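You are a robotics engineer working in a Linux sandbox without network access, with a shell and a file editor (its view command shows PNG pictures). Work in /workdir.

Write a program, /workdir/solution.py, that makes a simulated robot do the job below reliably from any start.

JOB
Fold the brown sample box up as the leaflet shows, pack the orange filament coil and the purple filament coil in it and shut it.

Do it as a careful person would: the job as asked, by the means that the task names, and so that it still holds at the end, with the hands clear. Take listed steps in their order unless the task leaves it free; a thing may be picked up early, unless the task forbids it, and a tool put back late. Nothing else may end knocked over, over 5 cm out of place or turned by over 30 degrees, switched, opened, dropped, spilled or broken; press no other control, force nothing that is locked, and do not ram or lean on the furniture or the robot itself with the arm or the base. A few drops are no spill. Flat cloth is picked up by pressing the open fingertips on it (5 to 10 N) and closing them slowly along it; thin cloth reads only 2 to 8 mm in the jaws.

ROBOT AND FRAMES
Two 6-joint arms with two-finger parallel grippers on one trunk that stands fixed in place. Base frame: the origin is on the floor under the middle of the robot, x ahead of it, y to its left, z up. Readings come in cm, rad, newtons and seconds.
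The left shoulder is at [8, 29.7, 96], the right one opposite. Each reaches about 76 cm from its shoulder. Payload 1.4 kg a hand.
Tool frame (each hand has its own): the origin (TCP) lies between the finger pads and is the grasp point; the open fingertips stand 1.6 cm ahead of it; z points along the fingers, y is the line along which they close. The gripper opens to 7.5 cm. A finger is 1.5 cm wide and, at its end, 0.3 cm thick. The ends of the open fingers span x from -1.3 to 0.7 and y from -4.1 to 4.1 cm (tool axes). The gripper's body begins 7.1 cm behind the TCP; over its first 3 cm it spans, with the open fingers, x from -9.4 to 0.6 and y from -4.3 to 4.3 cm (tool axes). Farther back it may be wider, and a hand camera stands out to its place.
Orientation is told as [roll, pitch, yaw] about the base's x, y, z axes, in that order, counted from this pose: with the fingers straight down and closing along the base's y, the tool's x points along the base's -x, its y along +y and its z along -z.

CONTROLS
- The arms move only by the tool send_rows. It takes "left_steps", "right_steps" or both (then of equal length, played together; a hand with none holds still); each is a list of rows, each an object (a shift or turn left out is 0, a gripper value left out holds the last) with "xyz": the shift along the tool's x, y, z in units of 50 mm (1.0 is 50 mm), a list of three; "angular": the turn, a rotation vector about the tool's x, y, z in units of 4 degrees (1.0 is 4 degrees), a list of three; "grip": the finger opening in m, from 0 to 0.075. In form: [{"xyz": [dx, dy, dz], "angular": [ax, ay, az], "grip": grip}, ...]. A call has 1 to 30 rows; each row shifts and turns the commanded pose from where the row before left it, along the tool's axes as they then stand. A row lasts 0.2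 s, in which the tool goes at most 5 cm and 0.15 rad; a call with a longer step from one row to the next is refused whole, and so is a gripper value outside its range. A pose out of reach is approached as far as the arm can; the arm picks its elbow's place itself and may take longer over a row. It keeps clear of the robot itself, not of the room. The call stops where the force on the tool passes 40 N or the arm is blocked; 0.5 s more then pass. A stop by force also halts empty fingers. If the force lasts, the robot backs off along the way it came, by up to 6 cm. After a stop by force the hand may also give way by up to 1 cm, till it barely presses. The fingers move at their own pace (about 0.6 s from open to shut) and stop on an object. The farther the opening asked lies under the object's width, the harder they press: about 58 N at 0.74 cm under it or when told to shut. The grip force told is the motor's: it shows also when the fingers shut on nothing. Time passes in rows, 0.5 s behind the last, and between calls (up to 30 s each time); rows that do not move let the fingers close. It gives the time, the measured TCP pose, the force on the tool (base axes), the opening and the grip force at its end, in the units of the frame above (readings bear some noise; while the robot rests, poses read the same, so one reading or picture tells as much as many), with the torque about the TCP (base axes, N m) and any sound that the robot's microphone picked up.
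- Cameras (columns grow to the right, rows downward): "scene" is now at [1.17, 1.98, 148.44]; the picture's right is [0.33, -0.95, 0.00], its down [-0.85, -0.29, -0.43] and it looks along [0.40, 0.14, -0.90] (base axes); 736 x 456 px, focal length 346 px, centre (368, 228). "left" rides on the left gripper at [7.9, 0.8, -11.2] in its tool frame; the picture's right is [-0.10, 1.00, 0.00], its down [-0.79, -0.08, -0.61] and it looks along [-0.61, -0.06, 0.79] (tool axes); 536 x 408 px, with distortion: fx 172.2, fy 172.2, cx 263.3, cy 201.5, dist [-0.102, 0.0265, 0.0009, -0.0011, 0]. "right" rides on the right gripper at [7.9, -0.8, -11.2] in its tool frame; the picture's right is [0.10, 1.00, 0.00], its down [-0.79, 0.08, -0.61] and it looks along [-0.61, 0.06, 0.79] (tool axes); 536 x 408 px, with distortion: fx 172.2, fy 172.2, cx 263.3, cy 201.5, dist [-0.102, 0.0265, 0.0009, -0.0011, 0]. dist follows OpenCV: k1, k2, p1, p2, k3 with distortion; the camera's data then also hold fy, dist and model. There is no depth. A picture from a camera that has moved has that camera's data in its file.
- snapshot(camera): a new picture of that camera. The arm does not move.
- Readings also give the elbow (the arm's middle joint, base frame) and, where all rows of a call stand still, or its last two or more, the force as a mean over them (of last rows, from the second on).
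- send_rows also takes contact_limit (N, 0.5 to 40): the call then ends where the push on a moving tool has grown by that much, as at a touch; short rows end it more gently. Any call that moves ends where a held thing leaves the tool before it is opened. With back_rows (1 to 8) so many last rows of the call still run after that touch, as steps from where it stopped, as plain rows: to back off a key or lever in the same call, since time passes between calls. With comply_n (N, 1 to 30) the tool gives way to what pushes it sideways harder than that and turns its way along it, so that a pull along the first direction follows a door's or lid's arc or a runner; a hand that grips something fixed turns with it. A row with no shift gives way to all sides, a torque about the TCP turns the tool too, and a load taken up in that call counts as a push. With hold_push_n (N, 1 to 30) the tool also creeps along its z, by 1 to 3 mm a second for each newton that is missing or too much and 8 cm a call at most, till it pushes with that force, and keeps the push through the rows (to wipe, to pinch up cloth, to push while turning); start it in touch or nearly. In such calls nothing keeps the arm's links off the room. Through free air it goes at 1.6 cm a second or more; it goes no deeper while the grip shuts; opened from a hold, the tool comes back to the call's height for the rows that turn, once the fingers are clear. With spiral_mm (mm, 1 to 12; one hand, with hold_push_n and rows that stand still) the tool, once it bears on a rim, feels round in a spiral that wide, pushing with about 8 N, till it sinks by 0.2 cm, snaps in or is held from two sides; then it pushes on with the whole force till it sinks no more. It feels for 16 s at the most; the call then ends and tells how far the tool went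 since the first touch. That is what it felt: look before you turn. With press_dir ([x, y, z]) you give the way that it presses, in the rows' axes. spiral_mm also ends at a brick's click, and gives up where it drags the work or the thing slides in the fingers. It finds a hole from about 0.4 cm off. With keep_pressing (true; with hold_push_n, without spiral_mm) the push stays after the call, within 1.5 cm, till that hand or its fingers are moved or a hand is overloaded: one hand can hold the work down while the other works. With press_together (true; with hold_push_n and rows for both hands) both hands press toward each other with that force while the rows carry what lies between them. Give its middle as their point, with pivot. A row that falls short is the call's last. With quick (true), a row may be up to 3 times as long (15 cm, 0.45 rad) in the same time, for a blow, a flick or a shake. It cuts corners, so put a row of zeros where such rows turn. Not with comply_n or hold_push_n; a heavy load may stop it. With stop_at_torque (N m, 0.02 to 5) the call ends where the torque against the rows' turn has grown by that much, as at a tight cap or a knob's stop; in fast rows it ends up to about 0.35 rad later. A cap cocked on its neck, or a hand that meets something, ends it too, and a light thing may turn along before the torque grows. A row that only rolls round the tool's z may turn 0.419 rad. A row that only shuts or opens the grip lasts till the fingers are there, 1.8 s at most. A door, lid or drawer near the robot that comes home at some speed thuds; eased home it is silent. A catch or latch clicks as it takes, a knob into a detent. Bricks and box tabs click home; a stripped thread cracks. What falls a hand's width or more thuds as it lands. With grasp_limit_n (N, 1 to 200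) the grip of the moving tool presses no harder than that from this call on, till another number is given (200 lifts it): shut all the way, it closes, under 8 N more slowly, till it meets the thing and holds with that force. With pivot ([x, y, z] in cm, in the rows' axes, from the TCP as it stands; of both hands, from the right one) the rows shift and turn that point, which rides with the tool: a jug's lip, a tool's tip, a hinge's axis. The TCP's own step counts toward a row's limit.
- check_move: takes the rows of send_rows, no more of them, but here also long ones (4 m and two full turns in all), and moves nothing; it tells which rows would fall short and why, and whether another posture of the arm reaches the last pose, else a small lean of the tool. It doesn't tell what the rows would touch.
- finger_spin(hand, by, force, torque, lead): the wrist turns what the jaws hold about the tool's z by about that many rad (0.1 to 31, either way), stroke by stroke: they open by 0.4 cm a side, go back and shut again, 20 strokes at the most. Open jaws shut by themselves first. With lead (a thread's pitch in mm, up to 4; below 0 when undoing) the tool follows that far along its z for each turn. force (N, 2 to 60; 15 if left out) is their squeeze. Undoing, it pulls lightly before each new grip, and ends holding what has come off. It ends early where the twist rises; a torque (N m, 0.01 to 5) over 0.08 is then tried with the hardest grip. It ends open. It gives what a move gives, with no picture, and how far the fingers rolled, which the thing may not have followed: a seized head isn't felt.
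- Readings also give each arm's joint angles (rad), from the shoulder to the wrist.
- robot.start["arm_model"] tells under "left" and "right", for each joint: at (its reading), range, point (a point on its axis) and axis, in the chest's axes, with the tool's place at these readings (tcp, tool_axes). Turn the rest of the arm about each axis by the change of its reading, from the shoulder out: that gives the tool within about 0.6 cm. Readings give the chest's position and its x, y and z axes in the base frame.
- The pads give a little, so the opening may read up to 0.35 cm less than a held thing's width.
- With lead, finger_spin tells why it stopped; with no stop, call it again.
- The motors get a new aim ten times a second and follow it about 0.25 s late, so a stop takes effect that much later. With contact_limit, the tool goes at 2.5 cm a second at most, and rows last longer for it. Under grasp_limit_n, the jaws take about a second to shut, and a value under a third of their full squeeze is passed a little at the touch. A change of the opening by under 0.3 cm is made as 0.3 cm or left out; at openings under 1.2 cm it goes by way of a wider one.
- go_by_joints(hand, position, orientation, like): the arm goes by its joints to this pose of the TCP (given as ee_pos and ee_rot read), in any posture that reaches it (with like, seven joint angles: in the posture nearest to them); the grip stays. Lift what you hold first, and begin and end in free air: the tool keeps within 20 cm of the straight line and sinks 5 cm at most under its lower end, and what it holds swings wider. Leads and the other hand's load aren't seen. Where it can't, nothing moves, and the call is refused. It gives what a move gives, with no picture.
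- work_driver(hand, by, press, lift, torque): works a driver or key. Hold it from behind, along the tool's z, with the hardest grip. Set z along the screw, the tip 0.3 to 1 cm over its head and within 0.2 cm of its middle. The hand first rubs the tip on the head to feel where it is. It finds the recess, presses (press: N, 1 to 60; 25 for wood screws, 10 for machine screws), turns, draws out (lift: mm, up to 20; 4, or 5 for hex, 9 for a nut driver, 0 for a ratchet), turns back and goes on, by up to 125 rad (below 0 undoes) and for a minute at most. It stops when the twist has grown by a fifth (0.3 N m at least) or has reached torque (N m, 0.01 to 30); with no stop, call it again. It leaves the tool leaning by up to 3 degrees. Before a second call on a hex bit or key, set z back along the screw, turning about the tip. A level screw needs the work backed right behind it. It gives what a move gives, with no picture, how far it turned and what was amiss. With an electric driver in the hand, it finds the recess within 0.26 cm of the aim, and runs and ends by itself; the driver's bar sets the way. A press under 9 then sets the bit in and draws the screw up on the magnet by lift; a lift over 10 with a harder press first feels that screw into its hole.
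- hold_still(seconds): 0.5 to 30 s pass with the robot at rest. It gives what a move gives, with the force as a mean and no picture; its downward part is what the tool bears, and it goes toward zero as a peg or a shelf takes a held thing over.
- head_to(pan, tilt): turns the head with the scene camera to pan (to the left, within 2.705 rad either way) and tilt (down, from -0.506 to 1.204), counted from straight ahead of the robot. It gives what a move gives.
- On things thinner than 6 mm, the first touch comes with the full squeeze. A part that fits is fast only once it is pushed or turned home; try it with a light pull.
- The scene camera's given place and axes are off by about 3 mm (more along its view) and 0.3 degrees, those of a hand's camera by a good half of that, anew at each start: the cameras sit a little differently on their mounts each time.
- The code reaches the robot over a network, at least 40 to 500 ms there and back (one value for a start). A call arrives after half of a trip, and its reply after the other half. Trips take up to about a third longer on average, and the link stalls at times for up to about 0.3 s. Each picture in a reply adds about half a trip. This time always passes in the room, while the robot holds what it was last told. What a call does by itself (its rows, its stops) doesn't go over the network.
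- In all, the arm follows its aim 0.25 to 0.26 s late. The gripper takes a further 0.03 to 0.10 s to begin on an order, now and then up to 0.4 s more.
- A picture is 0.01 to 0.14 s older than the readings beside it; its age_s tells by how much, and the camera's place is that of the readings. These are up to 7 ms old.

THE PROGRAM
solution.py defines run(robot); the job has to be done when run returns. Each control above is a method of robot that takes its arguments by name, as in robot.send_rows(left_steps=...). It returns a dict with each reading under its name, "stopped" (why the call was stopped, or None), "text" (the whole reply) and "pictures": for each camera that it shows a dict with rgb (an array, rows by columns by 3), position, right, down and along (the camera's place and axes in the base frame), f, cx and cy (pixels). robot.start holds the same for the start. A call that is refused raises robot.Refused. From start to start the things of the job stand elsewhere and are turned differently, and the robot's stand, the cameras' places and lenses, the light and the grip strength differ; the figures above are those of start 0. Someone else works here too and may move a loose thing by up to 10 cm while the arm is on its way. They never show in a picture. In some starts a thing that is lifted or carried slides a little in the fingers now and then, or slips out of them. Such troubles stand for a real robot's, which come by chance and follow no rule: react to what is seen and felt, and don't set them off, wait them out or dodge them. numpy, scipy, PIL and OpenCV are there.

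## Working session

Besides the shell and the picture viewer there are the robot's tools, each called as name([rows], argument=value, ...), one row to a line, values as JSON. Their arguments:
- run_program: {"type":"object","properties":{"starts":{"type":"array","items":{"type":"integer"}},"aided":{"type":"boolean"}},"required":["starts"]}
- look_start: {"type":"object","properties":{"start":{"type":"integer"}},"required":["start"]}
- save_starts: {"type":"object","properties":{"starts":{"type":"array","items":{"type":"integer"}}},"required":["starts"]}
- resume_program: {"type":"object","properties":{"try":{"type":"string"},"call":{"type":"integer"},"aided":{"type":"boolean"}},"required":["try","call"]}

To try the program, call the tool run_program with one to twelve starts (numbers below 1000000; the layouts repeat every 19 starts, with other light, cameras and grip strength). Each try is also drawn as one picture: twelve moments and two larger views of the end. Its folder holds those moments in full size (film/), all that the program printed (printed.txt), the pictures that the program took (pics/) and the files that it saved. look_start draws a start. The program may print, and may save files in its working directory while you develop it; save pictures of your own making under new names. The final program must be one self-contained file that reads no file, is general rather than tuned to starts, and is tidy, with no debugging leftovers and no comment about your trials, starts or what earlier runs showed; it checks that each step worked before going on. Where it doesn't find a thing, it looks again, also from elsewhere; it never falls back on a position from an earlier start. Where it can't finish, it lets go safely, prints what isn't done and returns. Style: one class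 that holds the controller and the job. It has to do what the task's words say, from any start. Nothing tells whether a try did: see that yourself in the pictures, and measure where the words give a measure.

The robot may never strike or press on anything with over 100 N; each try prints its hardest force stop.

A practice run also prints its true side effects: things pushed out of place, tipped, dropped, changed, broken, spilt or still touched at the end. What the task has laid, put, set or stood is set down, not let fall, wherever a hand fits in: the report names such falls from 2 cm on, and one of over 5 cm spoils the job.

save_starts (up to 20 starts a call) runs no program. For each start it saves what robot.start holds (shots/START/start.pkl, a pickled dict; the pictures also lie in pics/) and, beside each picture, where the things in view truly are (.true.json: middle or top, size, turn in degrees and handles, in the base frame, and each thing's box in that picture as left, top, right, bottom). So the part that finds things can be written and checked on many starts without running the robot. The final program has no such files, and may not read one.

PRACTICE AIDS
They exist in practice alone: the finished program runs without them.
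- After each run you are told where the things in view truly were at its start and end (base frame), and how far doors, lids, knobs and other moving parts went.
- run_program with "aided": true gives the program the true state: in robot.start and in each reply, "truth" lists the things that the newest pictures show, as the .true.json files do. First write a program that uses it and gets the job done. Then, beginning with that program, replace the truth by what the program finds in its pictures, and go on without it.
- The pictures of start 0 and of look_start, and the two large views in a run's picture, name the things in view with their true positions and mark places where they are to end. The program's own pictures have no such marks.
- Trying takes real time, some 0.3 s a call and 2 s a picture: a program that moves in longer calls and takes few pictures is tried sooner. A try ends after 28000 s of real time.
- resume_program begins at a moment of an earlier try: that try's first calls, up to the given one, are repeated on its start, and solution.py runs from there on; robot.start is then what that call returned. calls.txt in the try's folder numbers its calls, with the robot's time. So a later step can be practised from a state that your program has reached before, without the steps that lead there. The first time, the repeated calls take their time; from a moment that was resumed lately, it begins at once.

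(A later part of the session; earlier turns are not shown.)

```bash
cd /workdir && cat src/c_job.py | head -270
```

```text
    def look(self, camera="left"):
        return self.see(camera)

    # ---- raising a panel from the table ----

    def jaws(self, name, inner, roll, gap, grip=None, press=0.0, step=None, even=False):
        """The jaws across a crease: the inner fingertip so far out and up from it, the outer one raised by roll."""
        crease = CREASES[name]
        outward = np.append(polar(1, crease.bearing), 0)
        aside = -np.sign(lean(crease.yaw)[:, 1] @ outward) * gap / 2
        point = self.at(np.append(crease.place, inner[1]) + inner[0] * outward, lean(crease.yaw, crease.bearing, roll),
                        gap if grip is None else grip, aside, (0, 0, -press), step)
        return point._replace(aside=0.0) if even else point

    def most_roll(self, name, inner, gap):
        joints = self.aim["left"]
        for roll in range(15, CREASES[name].roll + 1, 5):
            joints, miss = self.solve("left", *self.jaws(name, inner, roll + 2, gap)[:2], joints)
            if miss > 0.3:
                return max(roll - 5, 15)
        return roll

    def review(self, name, angle, spread, shift=0.4):
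        """Look at a panel that has just been let go."""
        if self.unsure["left"]:
            self.anchor("left")
        self.expect(name, angle, spread)
        self.loosen(shift, 2 * shift)
        self.look()

    def pry(self, name, press):
        """Pinch the panel between its crease and its edge and roll the hand, so that it stays up a little."""
        out, up = polar(CREASES[name].width, self.fold(name))
        gap, most = min(out + 1.9, 7.5), min(self.most_roll(name, (0, CARD), out), 45)
        inner, level = out + 0.55 - gap, -2.3
        landed = self.jaws(name, (inner, CARD), level, gap, press=11, even=True)
        self.move(left=[self.jaws(name, (inner, 1.4 + up), level, gap), self.jaws(name, (inner, CARD), level, gap, step=0.5)])
        self.move(left=[landed] + [landed._replace(grip=grip, step=99) for grip in steps(gap, out - 0.2, 0.45)]
                  + [self.jaws(name, (-0.3, CARD), roll, out + 0.1, out - (0.5 if roll < 24 else 0.8),
                               min(press, 11 + 2 * (roll + 3)), 99)
                     for roll in np.r_[level + 1, level + 1, level + 1, steps(level + 1, 16, 3.2), steps(16, most, 5)]])
        outward = yawed(self.state[2] + CREASES[name].bearing)[:, 0]
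        roll = np.degrees(np.arcsin(self.aimed("left")[1][:, 2] @ outward))
        self.move(left=[self.jaws(name, (-0.3, 0.6), roll, 7.5), self.jaws(name, (-0.5, 4), 0.7 * roll, 7.5),
                        self.jaws(name, (-1, 5.5), -2, 7.5)])
        self.review(name, self.fold(name) + 10, 8)

    def clamp(self, name):
        """Shut the jaws on the raised panel's edge, which stands it upright; gives the radius of the fingertips."""
        width, start = CREASES[name].width, self.fold(name)
        out, up = polar(width, start)
        depth = min(up - 0.1, 2.4)
        path = [self.jaws(name, (out - 6, up + 1.5), 0, 7.5), self.jaws(name, (out - 6, up - depth + 0.3), 0, 7.5, step=1)]
        for angle in np.arange(start, 89, 8):
            edge, gap = polar(width, angle), depth / np.tan(np.radians(angle)) + CARD
            gap = min(gap, out + CARD)
            path.append(self.jaws(name, (edge[0] + 0.15 - gap, edge[1] - depth + 0.15), 0, gap, press=3, step=99))
        path.append(self.jaws(name, (-0.15, width - depth + 0.15), 0, CARD, 0, 3))
        self.move(left=path)
        self.tips('clamped')
        return width - depth

    def clamped(self, name, radius, angle, grip=0.0):
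        return self.jaws(name, polar(radius, angle) + polar(CARD / 2, angle + 90) + [0, CARD / 2], angle - 90, CARD, grip, 3, 99)

    def bend(self, name, radius, angle):
        """Lay the clamped panel over as far as the wrist can follow, and let it go where it comes to rest."""
        angle = min(angle, 90 + self.most_roll(name, polar(radius, 135), CARD))
        self.move(left=[self.clamped(name, radius, a) for a in steps(90, angle, 5)])
        self.tips('clamp rolled')
        self.now = self.robot.hold_still(seconds=2)
        rest = 0.6 * angle - 5
        out, up = polar(CREASES[name].width, rest)
        self.move(left=[self.clamped(name, radius, a) for a in steps(angle, min(rest + 10, 90), 7)]
                  + [self.jaws(name, (out - 5, up - 1.5), 0, 7.5, step=1), self.jaws(name, (out - 5, up + 1.5), 0, 7.5)])
        self.review(name, rest, 10, 0.7)

    def press_over(self, name, angle, seconds=2, press=22):
        """With one fingertip holding the box down behind the crease, lay the panel over with the other."""
        width, start = CREASES[name].width, self.fold(name)
        out, up = polar(width, start)
        behind = min(6.7 - out, width + 0.8)
        roll = min(self.most_roll(name, (-behind, CARD), 4), 35)
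        radius = min(behind * np.sin(np.radians(roll)), width - 1.2)

        def pressing(angle):
            span = polar(radius, angle) + polar(CARD / 2, angle - 90) + [behind, -0.3]
            return self.jaws(name, (-behind, 0.45), np.degrees(np.arctan2(span[1], span[0])), np.hypot(*span),
                             press=press, step=99, even=True)

        path = [self.jaws(name, (-behind, up + 1.5), 2, 7.5), self.jaws(name, (-behind, CARD), 2, 7.5, step=1.2),
                self.jaws(name, (-behind, CARD), 2, 7.5, press=press)]
        shut = behind * np.cos(np.radians(roll)) + CARD
        path += [self.jaws(name, (-behind, CARD + 0.15 * part), 2 + part * (roll - 2), 7.5 + part ** 2 * (shut - 7.5),
                           press=press, step=99) for part in steps(0, 1, 0.11)]
        self.move(left=path)
        self.tips(f'anchored behind {behind:.1f} roll {roll} radius {radius:.1f}')
        self.move(left=[pressing(a) for a in steps(90 + roll, angle, 5)])
        self.tips('pressed')
        self.now = self.robot.hold_still(seconds=seconds)
        rest = 0.6 * angle - 4
        out, up = polar(width, rest)
        self.move(left=[self.jaws(name, (-behind, CARD), 15, 7.5, press=15, step=1),
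                        self.jaws(name, (-behind, CARD), 2, 7.5, step=1), self.jaws(name, (-behind, up + 1.5), 2, 7.5)])
        self.review(name, rest - 4, 10, 0.7)

    def carry(self, hand, place):
        """Slide the box, which that hand holds, to this x, y and yaw."""
        tip, rotation = self.local(self.aimed(hand)[0]), yawed(-self.state[2]) @ self.aimed(hand)[1]
        self.state[BOX] = place
        self.move(1.5, **{hand: [self.at(tip + rotation[:, 2] * TIP, rotation)]})
        self.loosen(0.5, 1.5)

    def drag_box(self, place, hands):
        """Press the fingertips on the flat blank and slide it to this x, y and yaw; turning it takes both hands."""
        start, u, v = self.state[BOX].copy(), np.clip(40 - self.state[0], -5, 5), 11 if len(hands) > 1 else 5
        if len(hands) == 1:
            place = np.r_[place[:2], start[2]]

        def pressing(height, press=0.0, step=None):
            return {hand: self.on_floor(hand, u, v, height, press, step) for hand in hands}

        def through(*stages):
            self.move(**{hand: [stage[hand] for stage in stages] for hand in hands})

        self.swing(**pressing(8))
        for hand in hands:
            self.see(hand)
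        through(pressing(2), pressing(CARD, step=0.7), pressing(CARD, 9))
        stages = [pressing(CARD, 9, 1.5)]
        for part in steps(0, 1, 1 / max(np.linalg.norm((place - start) * [1, 1, 0.2]), 1)):
            self.state[BOX] = start + part * (place - start)
            stages.append({hand: point._replace(push=point.push + 4.2 * unit(point.position - stages[-1][hand].position))
                           for hand, point in pressing(CARD, 9, 1.5).items()})
        through(*stages[1:])
        through(pressing(CARD), pressing(8))
        self.loosen(1, 3)
        self.see("left")

    def raise_panel(self, name, rest, place=None):
        self.swing(left=self.jaws(name, (-1, 9), -2, 7.5))
        self.move(left=[self.jaws(name, (-1, 4), -2, 7.5)])
        self.look()
        presses = 0
        for attempt in range(10):
            if self.fold(name) > rest - 4 or presses == 2:
                break
            try:
                if self.fold(name) < 22:
                    self.pry(name, 17)
                elif self.fold(name) < 48:
                    radius = self.clamp(name)
                    if place is not None:
                        self.carry("left", place)
                    self.bend(name, radius, min(130, (rest + 5) / 0.6))
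                else:
                    self.press_over(name, min((rest + 4) / 0.6 + 10, 178))
                    presses += 1
            except Halted:
                self.back_off("left", 7.5)
                self.review(name, self.fold(name) + 10, 12, 0.8)
        self.move(left=[self.jaws(name, (-3, 9), 0, 7.5)])

    def lay_side(self, side):
        """While the right hand holds the box down, lay a side wall over onto the floor, so that it springs back upright."""
        name = ("side", side)
        out = polar(5.8, self.fold(name))[0]

        def touching(out, up, inward=0.0, down=0.0, step=None):
            return self.at((side * (7.65 + out), 4, up), lean(-90, -90, 18), 0, 0.0, (-side * inward, 0, -down), step)

        self.swing(left=touching(out + 2, 10))
        self.hold_floor("right", -3 * side, 4)
        force, inside = 3.0, -3.7
        self.move(left=[touching(out + 2, 4), touching(out + 0.4, 4, step=0.8), touching(0.4, 4, 1.5, step=0.7),
                        touching(-1.5, 3.6, force, step=0.6), touching(inside, 3.1, force, 1, 0.5)])
        for _ in range(4):
            short = side * self.tip("left")[0] - 7.65 - inside
            if short < 0.2:
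                break
            force += min(1.2 * short, 1.5)
            self.move(left=[touching(inside, 3.1, force, 1)])
        self.move(left=[touching(inside, 2.9, force, 3, 0.3)])
        self.now = self.robot.hold_still(seconds=1)
        self.move(left=[touching(inside, 3.3, step=1), touching(-2, 4.2), touching(1.5, 4.5), touching(1.5, 10)])
        self.leave_floor("right", -3 * side, 4)
        for end in (-1, 1):
            self.expect(("ear", side, end), -2, 4)
        self.review(name, 80, 5, 0.5)

    # ---- the ears ----

    def on_ear(self, ear, angle, height, grip, press=0.0, step=None):
        """The jaws across an ear that stands at this angle, the fingertips so far up its side wall."""
        _, side, end = ear
        rotation, shift = panel_frames({("side", side): min(self.fold(("side", side)) + 5, 90), ear: angle})[ear]
        x, z = np.array([0, side * end, 0]), np.array([-side, 0, 0])
        tip = rotation @ [side * (7.65 + height), end * (7.82 + (3.4 if side < 0 else 4.4)), 0] + shift
        tool = np.array([x, np.cross(z, x), z]).T @ about([0, 1, 0], -20 * (side > 0))
        return self.at(tip, rotation @ tool, grip, 0.0, (0, 0, -press), step)

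    def fold_ear(self, hand, ear, angle, press):
        start, height = max(self.fold(ear), -10), 3.9
        gap = min(3.5 + 0.12 * (start - self.fold(ear)), 7.5)
        self.swing(**{hand: self.on_ear(ear, start, 9, gap)})
        self.see(hand)
        self.move(**{hand: [self.on_ear(ear, start, 6.5, gap), self.on_ear(ear, start, height, gap, step=1),
                            self.on_ear(ear, start, height, 0.3), self.on_ear(ear, start, height, 0)]})
        self.move(**{hand: [self.on_ear(ear, a, height, 0, np.interp(a, [0, 70], [0, press]), 99)
                            for a in steps(start, angle, 6)]})
        rest = 0.6 * angle - 5
        self.move(**{hand: [self.on_ear(ear, a, height, 0, press, 99) for a in steps(angle, rest, 7)]
                     + [self.on_ear(ear, rest, height, 3), self.on_ear(ear, rest, 9, 3)]})
        self.expect(ear, rest - 5, 8)
        self.expect(("side", ear[1]), self.fold(("side", ear[1])), 3)
        self.loosen(0.7, 3)
        self.see(hand)

    def shift_box(self, place):
        """Take the box by the top of a side wall and slide it to this x, y and yaw."""
        name = ("side", 1 if self.state[0] + place[0] < 72 else -1)
        out, up = polar(5.8, self.fold(name))

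        def across(out, up, grip, step=None):
            return self.at((name[1] * (7.65 + out), 1.5, up), lean(-90), grip, step=step)

        self.swing(left=across(out, 9, 4))
        self.see("left")
        self.move(left=[across(out, 6.5, 4), across(out - 0.3, 4.2, 4, 1.2), across(0.2, 4.2, 0.3), across(0, 4.2, 0)])
        self.carry("left", place)
        self.move(left=[across(0.3, 4.2, 3.5), across(0.8, 9, 4)])
        self.loosen(0.5, 1.5)
        self.see("left")

    # ---- the front wall ----

    def on_floor(self, hand, u, v, height, press=0.0, step=None):
        """The shut fingertips over the box's floor, so far from its middle towards that hand, leaning away from the other."""
        side = 1 if hand == "left" else -1
        return self.at((u, side * v, height), lean(0, -90 * side, 28) @ about([0, 1, 0], -15), 0, 0.0, (0, 0, -press), step)

    def hold_floor(self, hand, u=1, v=2.5):
        self.swing(**{hand: self.on_floor(hand, u, v + 1.5, 10)})
        self.see(hand)
        self.move(**{hand: [self.on_floor(hand, u, v, 2), self.on_floor(hand, u, v, CARD, step=0.7),
                            self.on_floor(hand, u, v, CARD, 4)]})
        for press in (17, 12, 9) if hand == "left" else (8, 7, 6):
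            with suppress(Halted):
                return self.move(**{hand: [self.on_floor(hand, u, v, CARD, press)]})

    def leave_floor(self, hand, u=1, v=2.5):
        self.move(**{hand: [self.on_floor(hand, u, v, CARD), self.on_floor(hand, u, v + 1.5, 10), self.on_floor(hand, u, v + 27, 14)]})

    def behind_top(self, behind, roll, gap, press=18, grip=None, height=CARD, step=99):
        """The inner fingertip on the flat front wall, so far behind the wall top's crease."""
        return self.jaws("inner", (-0.6 - behind, height), roll, gap, grip, press, step, True)

    def crease_top(self, place):
        """Clamp the inner wall at its root and lay it over, which softens the crease of the narrow wall top behind it."""
        at, up = self.behind_top, polar(5.7, self.fold("inner"))[1]
        shut = [at(0.5, -3, 1.1, grip=0.6), at(0.3, -2, 0.6, grip=0), at(0.15, -2, CARD, grip=0), at(0.15, -2, CARD, grip=0)]
        self.move(left=[at(0.3, 0, 7.5, 0, height=up + 1.5, step=2.5), at(0.3, 0, 7.5, 0, step=1), at(0.3, 0, 7.5, step=1)]
                  + [at(0.3, 2, gap) for gap in steps(7.5, 1.5, 0.45)] + shut)
        if self.now["left_finger_gap"] < 0.12:
            raise Halted("the jaws missed the inner wall")
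        self.move(left=[at(0.15, 0, CARD, 0, 0, step=1), at(1.2, 0, 3.4, 0, height=0.9, step=1), at(1.7, -3, 3.6, 0, height=0.9, step=1),
                        at(1.7, -5, 3.6, 0, step=0.5), at(1.7, -5, 3.6, step=1)]
                  + [at(1.7, -5, gap) for gap in (3.2, 2.8, 2.5, 2.2, 2.2)])
        self.tips("touch")
```

```bash
cd /workdir && cat src/c_job.py | tail -n +271; cat exp_base.py; tail -n 8 exp.py
```

```text
        gap = self.now["left_finger_gap"]
        self.move(left=[at(1.7 - 0.2 * part, 30 * part - 5, gap - 0.7 * part, grip=gap - 0.3 - 0.7 * part) for part in steps(0, 1, 0.1)])
        for _ in range(2):
            self.move(left=[at(1.2, 12, 1.8, 10), at(1.2, 0, 2.6, 10), at(1.2, -5, 2.6), at(1.2, -5, 2.6), at(0.8, -4, 1.6, grip=1.3)] + shut)
            self.move(left=[at(0.15, roll, CARD, 11, 0) for roll in np.r_[steps(0, 58, 4), 58, 58]])
            self.move(left=[at(0.15, roll, CARD, 8, 0) for roll in steps(58, 15, 7)])
        self.move(left=[at(0.15, 12, CARD, 0, 0)])
        self.carry("left", place)
        self.move(left=[at(1.2, 0, 3.5, 0, height=1.5, step=1), at(1.5, 0, 4, 0, height=8, step=2.5)])
        self.expect("top", 60, 3)
        self.review("inner", 36, 8, 0.7)

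    def open_inner(self):
        """Spread the jaws behind the inner wall and push it down, so that it leans outward again."""
        path = [self.behind_top(4, 20, CARD, 0, height=8, step=2.5), self.behind_top(3, 38, CARD, 0, height=2, step=2.5),
                self.behind_top(3, 38, 2.5, 0, step=0.8), self.behind_top(3, 38, 3.5, 14, step=1)]
        path += [self.behind_top(3, np.interp(gap, [4.3, 5.6, 6.8, 7.4], [38, 27, 14, 7]), gap, 14) for gap in steps(3.5, 7.4, 0.25)]
        self.move(left=path + path[-1:] * 3)
        self.move(left=[self.behind_top(3, 25, 6, 5, step=1), self.behind_top(3, 15, 4, 0, height=8, step=2.5)])
        self.expect("top", 20, 3)
        self.review("inner", 27, 4, 0.5)

    def on_inner(self, u, radius, grip, step=None, front=0.0, roll=None, force=0.0):
        """The right jaws across the inner wall, so far up it; it stands on the front wall's end and leans by roll towards the lid."""
        roll = self.fold("top") + self.fold("inner") - 93 if roll is None else roll
        out, up = polar(5.81, front) + polar(0.68, front + self.fold("top")) + polar(radius, 90 + roll)
        return self.at((u, -8.15 - out, CARD / 2 + up), lean(0, -90, roll) @ about([0, 1, 0], -12 if u else -22), grip,
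                       0.0, (0, *polar(force, 90 - front)), step)

    def take_inner(self, u):
        clear = self.on_inner(u, 8, 4.5)
        self.swing(right=clear._replace(position=clear.position + [0, 0, 6]))
        self.look("right")
        self.move(right=[self.on_inner(u, 7.5, 4.5), self.on_inner(u, 3.6, 4.5, 1.2), self.on_inner(u, 3.6, 0.3), self.on_inner(u, 3.6, 0)])

    def leave_inner(self, u):
        clear = self.on_inner(u, 8, 4.5)
        self.move(right=[self.on_inner(u, 3.6, 4.5), clear, clear._replace(position=clear.position + [0, 0, 6])])

    def lift_front(self):
        """Lift the front wall by the inner wall, so that it stays half up."""
        self.take_inner(0)
        start = self.fold("top") + self.fold("inner") - 93
        self.move(right=[self.on_inner(0, 3.6, 0, 99, a, np.interp(a, [0, 56, 84], [start, 12, 25]), 3.5) for a in steps(0, 84, 4)])
        self.move(right=[self.on_inner(0, 3.6, 0, 99, a, np.interp(a, [44, 84], [-2, 25])) for a in steps(84, 44, 6)]
                  + [self.on_inner(0, 3.6, 4.5, None, 43, -3), self.on_inner(0, 8, 4.5, None, 43, -3)])
        self.expect("front", 42, 6)
        self.expect("inner", self.fold("inner"), 4)

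    def straddle(self, outer, inner, grip=None, push=(0, 0), step=None):
        """One fingertip outside the front wall at (v, w), the other at a place on the inner wall."""
        span = np.subtract(inner, outer)
        gap = np.hypot(*span)
        rotation = lean(0, 90, np.degrees(np.arctan2(span[1], span[0]))) @ about([0, 1, 0], -10)
        return self.at((1, *outer), rotation, gap if grip is None else grip, -gap / 2, (0, *push), step)._replace(aside=0.0)

    def folding(self, height, top, total, radius, ahead, down):
        """The outer fingertip so high on the upright front wall, the inner one so far along the inner wall."""
        return self.straddle((-8.3, height), self.inner_face(90, top, total, radius), None, (ahead, -down), 0.4)

    def on_front(self, height, grip, press=0.0, pitch=10, step=0.5):
        """The jaws across the folded front wall."""
        return self.at((1, -7.8, height), lean(0) @ about([0, 1, 0], -pitch), grip, 0.0, (0, 0, -press), step)

    @staticmethod
    def inner_face(front, top, total, radius=4.0):
        """Where the fingertip bears on the inner wall, in (v, w); total is the top's and the inner wall's fold."""
        return ([-8.15, CARD / 2] + polar(5.81, 180 - front) + polar(0.68, 180 - front - top)
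                + polar(radius, 180 - front - total) + polar(CARD / 2, 270 - front - total))

    def raise_front(self):
        """Push the front wall upright by the inner wall and begin to fold that over."""
        def pushing(front, off=0.0, force=0.0, step=None):
            total = self.fold("top") + self.fold("inner") + 5 * force
            point, roll = self.inner_face(front, self.fold("top"), total) - [off, 0], np.interp(front, [0, 60], [52, 62])
            return self.straddle(point - polar(np.clip(point[1] - 2.6, CARD, 6.2), roll), point, None, (force, 0), step)

        clear = pushing(self.fold("front"), 4)
        self.move(right=[clear._replace(position=clear.position + [0, 0, 5]), clear])
        self.look("right")
        start = self.fold("front")
        self.move(right=[pushing(start, 3.5), pushing(start, step=1)] + [pushing(a, 0, 1.5, 99) for a in steps(start, 88, 3.5)])
        self.move(right=[self.folding(3.6, 25, 58, 3, 3, 1), self.folding(3.6, 28, 64, 2.2, 2, 3)])
        self.expect("front", 89, 2)
        self.expect("top", self.fold("top") + 5, 3)
        self.expect("inner", 45, 6)

    def on_back_ears(self, height, gap, press=0.0, step=None):
        """The open fingers laid across the top edges of both back ears."""
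        v = 7.82 + 3.7 * np.cos(np.radians(self.fold(("ear", -1, 1)) + self.fold(("ear", 1, 1))) / 2)
        return self.at((0, v - 1.7, height - 0.3), lean(-90, -90, 55), gap, 0.0, (0, 0, -press), step)

    def pull_sides(self):
        """Press on the back ears and draw them together, which stands the side walls upright."""
        self.move(left=[self.on_floor("left", 1, 2.5, CARD), self.on_floor("left", 1, 4, 10), self.on_back_ears(10, 7.5)])
        self.look("left")
        self.move(left=[self.on_back_ears(7.5, 7.5), self.on_back_ears(6.2, 7.5, 0, 0.5), self.on_back_ears(6.2, 7.5, 8, 0.5)])
        self.move(left=[self.on_back_ears(6.2 - 0.7 * part, 7.5 - 2.4 * part, 10, 99) for part in steps(0, 1, 0.15)])

    def lock_inner(self):
        """Fold the top and the inner wall over, pinch that to the front wall, and press its tabs home with the palm."""
        self.move(right=[self.folding(2.8, 50, 90, 1.9, 4, 5), self.folding(2.2, 70, 112, 1.9, 5, 10)])
        for slope, radius, ahead, down in ((38, 1.9, 5, 16), (45, 2.1, 5, 18), (55, 2.4, 4, 16), (65, 2.8, 2, 10), (75, 3.2, 2, 8)):
            v, w = self.inner_face(90, 90, 90 + slope, radius)
            self.move(right=[self.folding(w - (v + 8.3) / np.tan(np.radians(slope)), 90, 90 + slope, radius, ahead, down)])
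        self.move(right=[self.on_front(1.3, 2.3, 4, 25, 1), self.on_front(0.7, 2, 7, 30)])
        for press in (9, 13, 17):
            self.move(right=[self.on_front(0.6, 0, 8, 30)] * 6)
            self.move(right=[self.on_front(0.6, 1.05, 8, 30)] * 2)
            for pitch in (44, 49, 54):
                if not self.clicks:
                    with suppress(Halted):
                        self.move(right=[self.on_front(0.6, 1.05, press, pitch, 1)] * 2)
            if self.clicks:
                break
        self.move(right=[self.on_front(0.8, 1.3, 3, 30, 1), self.on_front(1.5, 1.3, 0, 10, 1), self.on_front(1.5, 0, 3)],
                  left=[self.on_back_ears(6.5, 6), self.on_back_ears(10, 6)])
        for name in ("front", "top", "inner", ("ear", -1, -1), ("ear", 1, -1), ("side", -1), ("side", 1)):
            self.expect(name, 89.5, 1)
        for side in (-1, 1):
            self.expect(("ear", side, 1), 68, 4.1)

    def leave_front(self):
        self.move(right=[self.on_front(1.5, 3.5), self.on_front(9, 3.5, step=2)])

    def tuck_ear(self, side):
        """Sweep a back ear round and pinch it against its side wall, so that it stays at a right angle."""
        def sweeping(angle, height=4.0, grip=None, step=99):
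            along, across = polar(4.2, angle)
            clear = np.interp(angle, [140, 180], [0.9, 0])
            gap = min(across + clear + 2 * CARD, 7.5)
            return self.at((side * (7.35 - across + gap / 2), 7.82 + along + 0.8, height), lean(-90, -90, 27),
                           gap if grip is None else grip, step=step)

        ear = ("ear", side, 1)
        start = self.fold(ear) - 25
        self.move(left=[sweeping(start, 9, step=2.5)])
        self.look("left")
        start = self.fold(ear) - 25
        self.move(left=[sweeping(start, 7, step=2.5), sweeping(start, step=1.2)] + [sweeping(a) for a in steps(start, 180, 6)]
                  + [sweeping(180, grip=0)] * 4)
        self.move(left=[sweeping(a) for a in steps(180, 85, 12)] + [sweeping(80, 9, step=2.5)])
        self.expect(ear, 91, 5)

    # ---- the back wall and the lid ----

    def on_flap(self, back, roll, radius, grip, step=None):
        """The jaws across the flap while the back wall and the lid stand at this angle."""
        out, up = polar(21.14, back) + polar(radius, 90 + roll)
        return self.at((0, 8.15 + out, CARD / 2 + up), lean(0, 90, roll) @ about([0, 1, 0], -15), grip, step=step)

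    @staticmethod
    def lid_face(back, lid, radius, flap=None):
        """A place (v, w) on the outside of the lid or, if its fold is given, of the flap."""
        point, angle = [8.15, CARD / 2] + polar(5.82, back), back + lid
        if flap is not None:
            point, angle = point + polar(15.32, angle), angle + flap
        return point + polar(radius, angle) + polar(CARD / 2 + 0.3, angle - 90)

    def nudging(self, hand, place, roll, push=(0, 0), step=None):
        """The shut fingertips at (v, w), pointing towards the other hand by roll."""
        return self.at((0, *place), lean(0, -90 if hand == "left" else 90, roll) @ about([0, 1, 0], -10), 0, 0.0, (0, *push), step)

    def lift_back(self):
        """Lift the back wall and the lid by the flap, so that they stay up a little."""
        self.swing(left=self.on_flap(0, self.fold("flap") - 90, 9, 4.5))
        self.look("left")
        self.hold_floor("right", 1, -2)
        start = self.fold("flap") - 90
        self.move(left=[self.on_flap(0, start, 6.5, 4.5), self.on_flap(0, start, 3, 4.5, 1.2), self.on_flap(0, start, 3, 0.3),
                        self.on_flap(0, start, 3, 0)])
        self.move(left=[self.on_flap(a, start + 0.9 * a, 3, 0, 99) for a in steps(0, 62, 3)])
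        self.move(left=[self.on_flap(a, start + 0.9 * a, 3, 0, 99) for a in steps(62, 31, 4)]
                  + [self.on_flap(30, start + 28, 3, 4.5), self.on_flap(30, start + 28, 8, 4.5), self.on_flap(30, 0, 11, 4.5)])
        self.expect("back", 16, 3)
        self.expect("lid", 1, 2)
        self.look("left")

    def raise_back(self):
        back, lid = self.fold("back"), self.fold("lid")
        self.move(left=[self.nudging("left", self.lid_face(back + 12, lid, 24), 20, step=3),
                        self.nudging("left", self.lid_face(back - 7, lid, 21), 52), self.nudging("left", self.lid_face(back - 7, lid, 13), 52)])
        self.move(left=[self.nudging("left", self.lid_face(a, lid + 4, np.interp(a, [30, 70], [13, 7])), 52, (-1.5, 0), 99)
                        for a in np.r_[steps(back - 7, 93, 4), 93, 93]])
        self.move(left=[self.nudging("left", self.lid_face(a, lid, radius), 52) for a, radius in ((65, 7), (45, 11), (32, 17))])
        self.leave_floor("right", 1, -2)
        self.expect("back", 33, 4.1)
        self.expect("lid", 1, 2)
        self.look("right")

    def on_lid(self, lid, force, radius=6.0, step=0.6):
        return self.nudging("left", self.lid_face(90, lid, radius), 42, -polar(force, lid - 5), step)

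    def lower_lid(self):
        """With the right hand against the front wall, push the back wall upright and the lid half down."""
        back, lid = self.fold("back"), self.fold("lid")
        self.swing(right=self.nudging("right", (-15, 10), 45))
        self.look("right")
        self.move(right=[self.nudging("right", (-11, 4.6), 52), self.nudging("right", (-8.6, 4.6), 52, step=0.7)])
        self.move(left=[self.nudging("left", self.lid_face(back - 10, lid, 12), 58), self.nudging("left", self.lid_face(back - 5, lid, 6.5), 62)])
        for back, lid, radius, roll, force, dip in ((back, lid, 6, 62, 1, 0), (65, 8, 5, 62, 2, 5), (80, 10, 4.6, 60, 3, 10),
                                                    (90, 18, 4.5, 56, 3, 20), (90, 32, 4.8, 52, 3, 25), (90, 46, 5.4, 47, 2.5, 30)):
            self.move(left=[self.nudging("left", self.lid_face(back, lid, radius), roll, -polar(force, dip), 0.6)],
                      right=[self.nudging("right", (-8.55, 4.6), 52, (0.4 * polar(force, dip)[0], 0))])
        self.move(left=[self.on_lid(58, 2)])
        self.move(right=[self.nudging("right", (-12.5, 5.5), 52), self.nudging("right", (-14, 13), 45)])
        self.expect("back", 89, 1.5)
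        self.expect("lid", 62, 4.1)
        self.loosen(0.8, 2)
        self.look("right")

    def tuck_flap(self):
        """Fold the flap under with the right fingertips and lead it down behind the front wall."""
        def guiding(lid, flap, push=(0, 0), step=0.5):
            return self.nudging("right", self.lid_face(90, lid, 3.4, flap), 32, push, step)

        start, rest = self.fold("lid"), self.fold("flap")
        self.move(right=[guiding(start, rest - 30, step=2), guiding(start, rest - 4)])
        for lid, flap, push, force in ((start, rest + 12, (1, 0), 2), (start, 98, (2, 0), 2.5), (start + 1, 114, (2.5, 0), 3),
                                       (71, 112, (2.5, -0.5), 4), (76, 106, (2, -1), 5)):
            self.move(right=[guiding(lid, flap, push)], left=[self.on_lid(lid - start + 58, force)])
        self.move(left=[self.on_lid(76, 5)], right=[self.nudging("right", (-8.5, 7.8), 35, step=0.6), self.nudging("right", (-14, 12), 45)])
        self.expect("lid", 80, 4.1)
        self.expect("flap", 97, 6)
        self.loosen(0.6, 2)
        self.look("right")

    def press_lid(self):
        self.move(right=[self.nudging("right", (-9, 13), 35), self.nudging("right", self.lid_face(90, 70, 13), 30)])
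        self.move(right=[self.nudging("right", self.lid_face(90, 90, 13.5), 30, (0, -4), 0.5)], left=[self.on_lid(90, 4, step=0.3)])
        self.move(right=[self.nudging("right", self.lid_face(90, 90, 13.5), 30, (0, -9))])
        self.now = self.robot.hold_still(seconds=3)
        self.move(left=[self.on_lid(90, 0), self.nudging("left", (7, 13), 30)])
        self.move(right=[self.nudging("right", self.lid_face(90, 90, 13.5), 30), self.nudging("right", (-5.5, 8), 30, step=0.5)])
        self.move(right=[self.nudging("right", (-14, 14), 30)])

    # ---- the coils ----

    def pack(self, centre, level):
        """Take a coil by its wall and set it down in the box."""
        bearing = np.degrees(np.arctan2(centre[1] + 30, centre[0] - 6))
        wall = centre - polar(4.55, bearing + 90)
        for pitch in (15, 25, 35, 45):
            rotation = lean(bearing) @ about([0, 1, 0], -pitch)
            if max(self.solve("right", *self.above(*wall, height, rotation)[:2])[1] for height in (0.5, 7)) < 0.1:
                break
        self.swing(right=self.above(*wall, 8, rotation, 5.5))
        self.move(right=[self.above(*wall, 3, rotation), self.above(*wall, 0.35, rotation, step=1)])
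        self.move(right=[self.above(*wall, 0.35, rotation, 0)] * 7, grasp_limit_n=25)
        self.move(right=[self.above(*wall, 2, rotation, step=1), self.above(*wall, 11, rotation)])
        rotation, floor = lean(0) @ about([0, 1, 0], -pitch), CARD + 1.7 * level + 0.35
        self.swing(right=self.at((0, -3.9, 11), rotation))
        self.look("right")
        self.move(right=[self.at((0, -3.9, 7), rotation), self.at((0, -3.9, floor), rotation, step=1)])
        self.move(right=[self.at((0, -3.9, floor), rotation, 2.6)] * 3 + [self.at((0, -3.7, 10), rotation, step=1.5)], grasp_limit_n=200)
EDGE={0:21,2:30,5:30,8:30,10:30,17:30,9:25,13:35,14:35,15:35}
def calib(d):
    for k in range(2):
        d.swing(left=d.at((-3,12+3*k,10-4*k),lean(-10-40*k,-30,15+20*k),0)); d.see('left')
def prelude(d):
    X=max(38,EDGE.get(START%19,0)+8.5)
    d.take_truth(); d.swing(right=d.above(28,-35,20,lean(0),0)); calib(d)
    d.swing(left=d.at((0,16,14),lean(0),0))
    for k in range(2):
        d.swing(right=d.at((-3,-22-3*k,14-3*k),lean(30+30*k,60,30+10*k),7.5)); d.see('right')
    for k in range(3):
        if abs(d.state[2])<4 and np.hypot(d.state[0]-X,d.state[1]-19)<2: break
        d.drag_box(np.array([X,19,0]),HANDS); d.take_truth()
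    d.swing(right=d.above(32,-25,14,lean(0),0))
    if START in (31,2):
        d.raise_panel('inner',26)
        if d.fold('inner')<27: d.pry('inner',17)
        d.p('PRIED',d.n)
        d.crease_top((X,16,0)); d.open_inner()
    else: d.raise_panel('inner',45,(X,16,0))
    d.p('CREASED',d.n)
    for side in (-1,1):
        d.raise_panel(('side',side),62)
        for k in range(2):
            if d.fold(('side',side))<77: d.lay_side(side)
    d.p('SIDES',d.n)
    d.swing(left=d.at((3,12,11),lean(0),0))
    d.take_inner(5); d.carry('right',(X,16,0))
    for ear,a in ((('ear',1,1),160),(('ear',-1,1),160),(('ear',-1,-1),152)): d.fold_ear('left',ear,a,3)
    d.swing(left=d.at((0,12,12),lean(0),0))
    d.carry('right',(max(38,X-4),8,0)); d.leave_inner(5)
    d.hold_floor('left',0,11)
    d.fold_ear('right',('ear',1,-1),150,0)
    d.p('EARS',d.n)
    d.swing(right=d.at((0,-20,13),lean(0,90,30),0))
    d.move(left=[d.on_floor('left',0,11,CARD),d.on_floor('left',0,12,10)])
    d.hold_floor('left'); d.lift_front(); d.p('LIFTED',d.n)
    d.raise_front(); d.p('RAISED',d.n)
def locking(d):
    X=d.X
    d.pull_sides(); d.lock_inner()
    d.p('LOCK',d.n,d.clicks); print('clicked',d.clicks)
    if not d.clicks: d.leave_front(); raise Stuck('no click')
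    for side in (-1,1): d.tuck_ear(side)
    d.swing(left=d.at((0,16,12),lean(0),0))
    d.carry('right',(X,10,0)); d.leave_front(); d.swing(right=d.at((0,-24,14),lean(0),0))
    d.p('TUCKED',d.n)
def lidwork(d,W):
    d.raise_panel('flap',60 if START in (13,35) else 72)
    for s in (-1,1): d.raise_panel(('wing',s),W)
    d.p('WINGS',d.n)
    d.shift_box((max(38,d.X-4),6,0)); d.look()
    d.lift_back(); d.raise_back()
    d.p('BACK',d.n)
    for k,c in enumerate(('orange','purple')): d.pack(np.array(d.T[c+' filament coil']['centre'][:2]),k)
    d.p('PACKED',d.n)
    d.lower_lid(); d.p('GUIDE',d.n); d.tuck_flap(); d.p('TUCKEDFLAP',d.n); d.press_lid(); d.now=d.robot.hold_still(seconds=5); d.see('scene'); d.p('END')
    d.p('BACK',d.n)
    for k,c in enumerate(('orange','purple')): d.pack(np.array(d.T[c+' filament coil']['centre'][:2]),k)
    d.p('PACKED',d.n)
    d.lower_lid(); d.p('GUIDE',d.n); d.tuck_flap(); d.p('TUCKEDFLAP',d.n); d.press_lid(); d.now=d.robot.hold_still(seconds=5); d.see('scene'); d.p('END')

def experiment(d):
    d.use_truth=True; d.X=max(38,EDGE.get(START%19,0)+8.5)
    prelude(d); locking(d); lidwork(d,88)
```

```bash
cd /workdir && cat src/dev.py; cat tr.py; cat st.sh
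```

```text
# ================= development harness =================
import pickle, time, sys, os, traceback
np.set_printoptions(precision=2, suppress=True, linewidth=220)
TN={'front wall':'front','wall top':'top','inner wall':'inner','back wall':'back','lid':'lid','lid flap':'flap','left side':('side',-1),'right side':('side',1),'left lid wing':('wing',-1),'right lid wing':('wing',1),'left back ear':('ear',-1,1),'right back ear':('ear',1,1),'left front ear':('ear',-1,-1),'right front ear':('ear',1,-1)}
def short(n):
    if isinstance(n,str): return n
    return {'side':'S','wing':'W','ear':'E'}[n[0]]+'nf'[n[1]>0]+('FB'[n[2]>0] if len(n)>2 else '')
def vec(v,n=1): return '('+','.join('0' if abs(x)<.5*10.**-n else f'{x:.{n}f}' for x in v)+')'
def true_box(truth):
    now={t['name']:t for t in truth}
    if 'brown sample box' not in now: return None
    b=now['brown sample box']; c=np.array(b['centre']); num=0
    for nm,p in(('lid',None),('front wall',(0,-8.15)),('back wall',(0,8.15)),('left side',(-7.65,0)),('right side',(7.65,0))):
        t=now.get('brown sample box '+nm)
        if t and p: d=np.array(t['pivot'])-c; num+=complex(d[0],d[1])*complex(p[0],-p[1])
    yaw=np.degrees(np.angle(num)) if abs(num)>100 else b['yaw']
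    return np.array([c[0],c[1],yaw]),b['tilt'],c[2]
RESUME=None
START=int((re.findall(r'start(\d+)',os.getcwd()) or [0])[-1])
class Spy:
    def __init__(s,robot,dev): s._r=robot; s._d=dev; s.start=robot.start; s.Refused=robot.Refused
    def __getattr__(s,name):
        def call(**kw):
            d=s._d
            if name=='snapshot': d.mark()
            r=getattr(s._r,name)(**kw); d.got(name,kw,r); return r
        return call
class Dev(BoxPacker):
    verbose=True; use_truth=False; KEEP=('clicks',)
    def __init__(s,robot):
        s.log=[]; s.T={}; s.tb=None; s.n=0; s.out=open('trace.txt','w',buffering=1); s.fits=[]; s.seen_now=set()
        spy=Spy(robot,s)
        if RESUME:
            log=pickle.load(open(f'/workdir/runs/{RESUME[0]}/log.pkl','rb')); spy.start={**log[0]['reply'],**robot.start}; spy.start['chest position']=log[0]['reply']['chest position']
        BoxPacker.__init__(s,spy); s.got('start',{},spy.start); s.n=0
        if RESUME: s.restore(log,RESUME[1]); s.p('RESUMED',RESUME,'ee diff',[vec(np.subtract(robot.start[h+'_ee_pos'],s.now[h+'_ee_pos']),2) for h in HANDS if h+'_ee_pos' in robot.start]); s.got('start',{},robot.start)
    def mark(s): pass
    def got(s,name,kw,r):
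        if name not in('snapshot','check_move','start'): s.n+=1
        elif name=='snapshot': s.n+=1
        s.log.append(dict(call=name,n=s.n,kw=kw,reply=r,state=s.state.copy(),cov=s.cov.copy(),aim=dict(s.aim),sent=dict(s.sent),lead=dict(s.lead),grip=dict(s.grip),push=dict(s.push),bias=dict(s.bias),extra={k:pickle.loads(pickle.dumps(getattr(s,k))) for k in getattr(s,'KEEP',()) if hasattr(s,k)}))
        if 'truth' in r:
            s.seen_now=set()
            for t in r['truth']:
                k=TN.get(t['name'][17:],t['name']); s.T[k]=t; s.seen_now.add(k)
            s.tb=true_box(r['truth']) or s.tb
        for l in r.get('text','').split('\n'):
            if l and not l.startswith(('left_','right_','left joints','right joints','clock','chest','head','taken','stops so far')): s.p('   TEXT',l.replace('out of reach, approached as far as the arm can','OOR').replace('the commanded pose is now the measured one','CMD=MEAS')[:260])
    def p(s,*a): print(*a,file=s.out)
    def truth_text(s):
        if s.tb is None: return ''
        return ' '.join(f"{short(k)}={s.T[k]['now']:.0f}{'' if k in s.seen_now else '?'}" for k in NAMES if k in s.T and abs(s.T[k]['now'])>2.5)+f" | box{vec(s.tb[0])}"+(f" tilt{s.tb[1]}" if s.tb[1] else '')
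    def play(s,plans,**kw):
        miss=max(r.miss for rows in plans.values() for r in rows)
        try: BoxPacker.play(s,plans,**kw); ok=None
        except Halted as e: ok=e
        t=f"#{s.n} t={s.now['clock']:.0f} "
        for h in plans:
            p,R=s.aimed(h); F=np.array(s.now[h+'_contact_force'])@yawed(s.state[2]); a=plans[h][-1].aside; q=s.local(p+R@[0,a,TIP])
            t+=f"{h[0].upper()}{vec(q)} d{vec(s.tip(h,a)-q)} F{vec(F,0)} g{s.now[h+'_finger_gap']:.1f} "
        s.p(t+(f'MISS {miss:.1f} ' if miss>.3 else '')+s.truth_text())
        if ok: raise ok
    def track(s,name,cam,*a,**k):
        t0=time.process_time(); before=s.state.copy(); s.fit=None; sh=BoxPacker.track(s,name,cam,*a,**k)
        s.p(f"#{s.n} see {name} share {sh:.2f} ({time.process_time()-t0:.1f}s) est",' '.join(f"{short(k)}={a:.0f}" for k,a in zip(NAMES,s.state[FOLDS]) if abs(a)>1.5),vec(s.state[:3]),'TRUE',s.truth_text())
        if s.fit is not None: cv2.imwrite(f'fit_{s.n:03d}_{name}.jpg',draw_fit(s.fit),[1,92])
        return sh
    def take_truth(s,folds=True):
        s.state[BOX]=s.tb[0]; s.cov[BOX,:]=0; s.cov[:,BOX]=0; s.cov[BOX,BOX]=np.diag([.05,.05,.3])**2
        for k in NAMES:
            if folds and k in s.seen_now: s.expect(k,s.T[k]['now'],.5)
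    def look(s,*a,**k):
        r=BoxPacker.look(s,*a,**k)
        if s.use_truth: s.take_truth()
        return r
    def tips(s,tag,hand='left'):
        g=s.now[hand+'_finger_gap']; sh=0; s.p('     ',tag,vec(s.tip(hand,-g/2)-sh),vec(s.tip(hand,g/2)-sh),'grip',s.now[hand+'_grip_force'],'T',vec(np.array(s.now[hand+'_wrist_torque'])@yawed(s.state[2]),2))
    def probe(s,tag,hand='left'):
        """true tool pose by one picture, estimate untouched"""
        keep=s.state.copy(),s.cov.copy(); s.loosen(.5,1); s.cov[ERRORS[hand],:]=0; s.cov[:,ERRORS[hand]]=0
        cam=s.picture(hand); model=s.corrected(hand,cam,np.r_[s.state,np.zeros(6)])[0]; p,R=s.pose(hand)
        sh=BoxPacker.track(s,hand,cam,8); c=s.fit[0]; D=c.axes@model.axes.T; R2=D@R; p2=c.position+D@(p-model.position)
        st=s.state; s.state=s.fit[1][:SIZE]; g=s.now[hand+'_finger_gap']
        tips=[s.local(p2+R2@[0,a*g/2,TIP]) for a in(-1,1)]; Y=yawed(s.state[2])
        s.state,s.cov=keep
        s.p(f"      probe {tag} sh {sh:.2f} rot-model{vec(np.degrees(rotvec(D))@Y)} rot-aim{vec(np.degrees(rotvec(R2@s.aimed(hand)[1].T))@Y)} tips{vec(tips[0],2)}{vec(tips[1],2)} grip {s.now[hand+'_grip_force']} T{vec(np.array(s.now[hand+'_wrist_torque'])@Y,2)}")
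    def check(s,hand,*wps):
        before,axes=s.sent[hand]; rows=[]; j=s.aim[hand]
        for wp in wps:
            j,miss=s.solve(hand,wp.position,wp.rotation,j); p,R=forward(s.arms[hand],j)[:2]
            rows.append({'xyz':((p-before)@axes/5).tolist(),'angular':(np.degrees(rotvec(axes.T@R))/4).tolist(),'grip':(wp.grip or 0)/100}); before,axes=p,R
        r=s.robot._r.check_move(**{hand+'_steps':rows}); return f'miss {miss:.1f} '+r['text'].replace('\n',' | ')[:300]
    def restore(s,log,n):
        i=max(i for i,e in enumerate(log) if e['n']==n); e=log[min(i+1,len(log)-1)]
        s.arms=log[0]['arms']; s.state,s.cov=e['state'],e['cov']; e=log[i]; s.aim,s.sent,s.lead,s.grip,s.push,s.bias=e['aim'],e['sent'],e['lead'],e['grip'],e['push'],e['bias']
        for k,v in e['extra'].items(): setattr(s,k,v)
        for e in log[:i+1]:
            if 'clock' in e['reply']: s.now=e['reply']
            for t in e['reply'].get('truth',[]): s.T[TN.get(t['name'][17:],t['name'])]=t
        s.unsure={h:False for h in HANDS}; s.n=n; s.log=[dict(e,reply={**e['reply'],'pictures':{}}) for e in log[:i+1]]; s.tb=true_box(list(s.T.values()))
    def save(s):
        s.log[0]['arms']=s.arms; pickle.dump(s.log,open('log.pkl','wb'))
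def draw_fit(fit,sc=1.5):
    cam,state,e,off,w=fit
    im=cv2.resize(cam.rgb[...,::-1],None,fx=sc,fy=sc,interpolation=cv2.INTER_CUBIC)
    for p,n,o,k in zip(e.pixel,e.normal,off,w):
        cv2.circle(im,tuple(((p+.5)*sc).astype(int).tolist()),1,(0,255,0) if k>.4 else (0,0,255),-1)
    return im
def run(robot):
    d=Dev(robot)
    try: experiment(d)
    except Exception: d.p(traceback.format_exc()); print('EXCEPTION')
    finally: d.save()
import sys,re,glob
# tr.py run from_call to_call [-s: keep see lines in full] ; prints only truth values that changed
run=sys.argv[1]; a=int(sys.argv[2]) if len(sys.argv)>2 else 0; b=int(sys.argv[3]) if len(sys.argv)>3 else 9999
flags=sys.argv[4] if len(sys.argv)>4 else ''
d=[p for p in sorted(glob.glob(f'/workdir/runs/{run}*')) if p.endswith(run)] or sorted(glob.glob(f'/workdir/runs/{run}*'))
last={}; box=None; n=0
for l in open(d[0]+'/trace.txt'):
    l=l.rstrip(); m=re.match(r'#(\d+)',l)
    if m: n=int(m[1])
    def vals(t): return {k:int(v) for k,v,q in re.findall(r'([A-Za-z]+)=(-?\d+)(\??)',t) if k!='t'}
    if '| box' in l:
        head,bx=l.split('| box'); 
        if 'TRUE' in head: head,tt=head.split('TRUE')
        else:
            mm=re.search(r' (?!t=)[A-Za-z]+=-?\d',head); tt=head[mm.start():] if mm else ''; head=head[:mm.start()] if mm else head
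        tv=vals(tt); ch=' '.join(f'{k}={tv.get(k,0)}' for k in {**last,**tv} if abs(tv.get(k,0)-last.get(k,0))>2)
        for k in {**last,**tv}:
            if abs(tv.get(k,0)-last.get(k,0))>2: last[k]=tv.get(k,0)
        p=[float(x) for x in re.findall(r'-?[\d.]+',bx)[:3]]; bt=''
        if box is None or max(abs(p[0]-box[0]),abs(p[1]-box[1]),abs(p[2]-box[2])/4)>.35 or 'tilt' in bx: box=p; bt=' box'+bx
        if ' see ' in head:
            ev=vals(head); e=[float(x) for x in re.findall(r'-?[\d.]+',head[head.rindex('('):])]
            sh=re.search(r'see (\w+) share ([\d.]+)',head)
            bad=' '.join(f'{k}:{ev.get(k,0)}/{tv.get(k,0)}' for k in {**ev,**tv} if abs(ev.get(k,0)-tv.get(k,0))>4)
            l=f'#{n} see {sh[1][0]} {sh[2]} err({e[0]-p[0]:.1f},{e[1]-p[1]:.1f},{e[2]-p[2]:.1f}) {bad} {ch}{bt}'
            if 's' in flags and not bad: continue
        else: l=re.sub(r' t=\d+','',head).rstrip()+' '+ch+bt
    elif l.startswith('      ') and 't' in flags: continue
    if a<=n<=b: print(l.strip()[:200])
for r in runs/$1*; do echo == $r; grep -B1 -E "^[A-Z]{3,} ?" $r/trace.txt | grep -v '^--' | sed 's/.*TRUE//; s/^#.* g[0-9.]* //' | paste - - | cut -c1-190; grep -A40 Traceback $r/trace.txt | grep -E "in [a-z_]+$|^<|Error" | sed 's/.*, in //' | tr '\n' ' ' | cut -c1-300; grep -i "click" $r/trace.txt | cut -c1-100; done
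```

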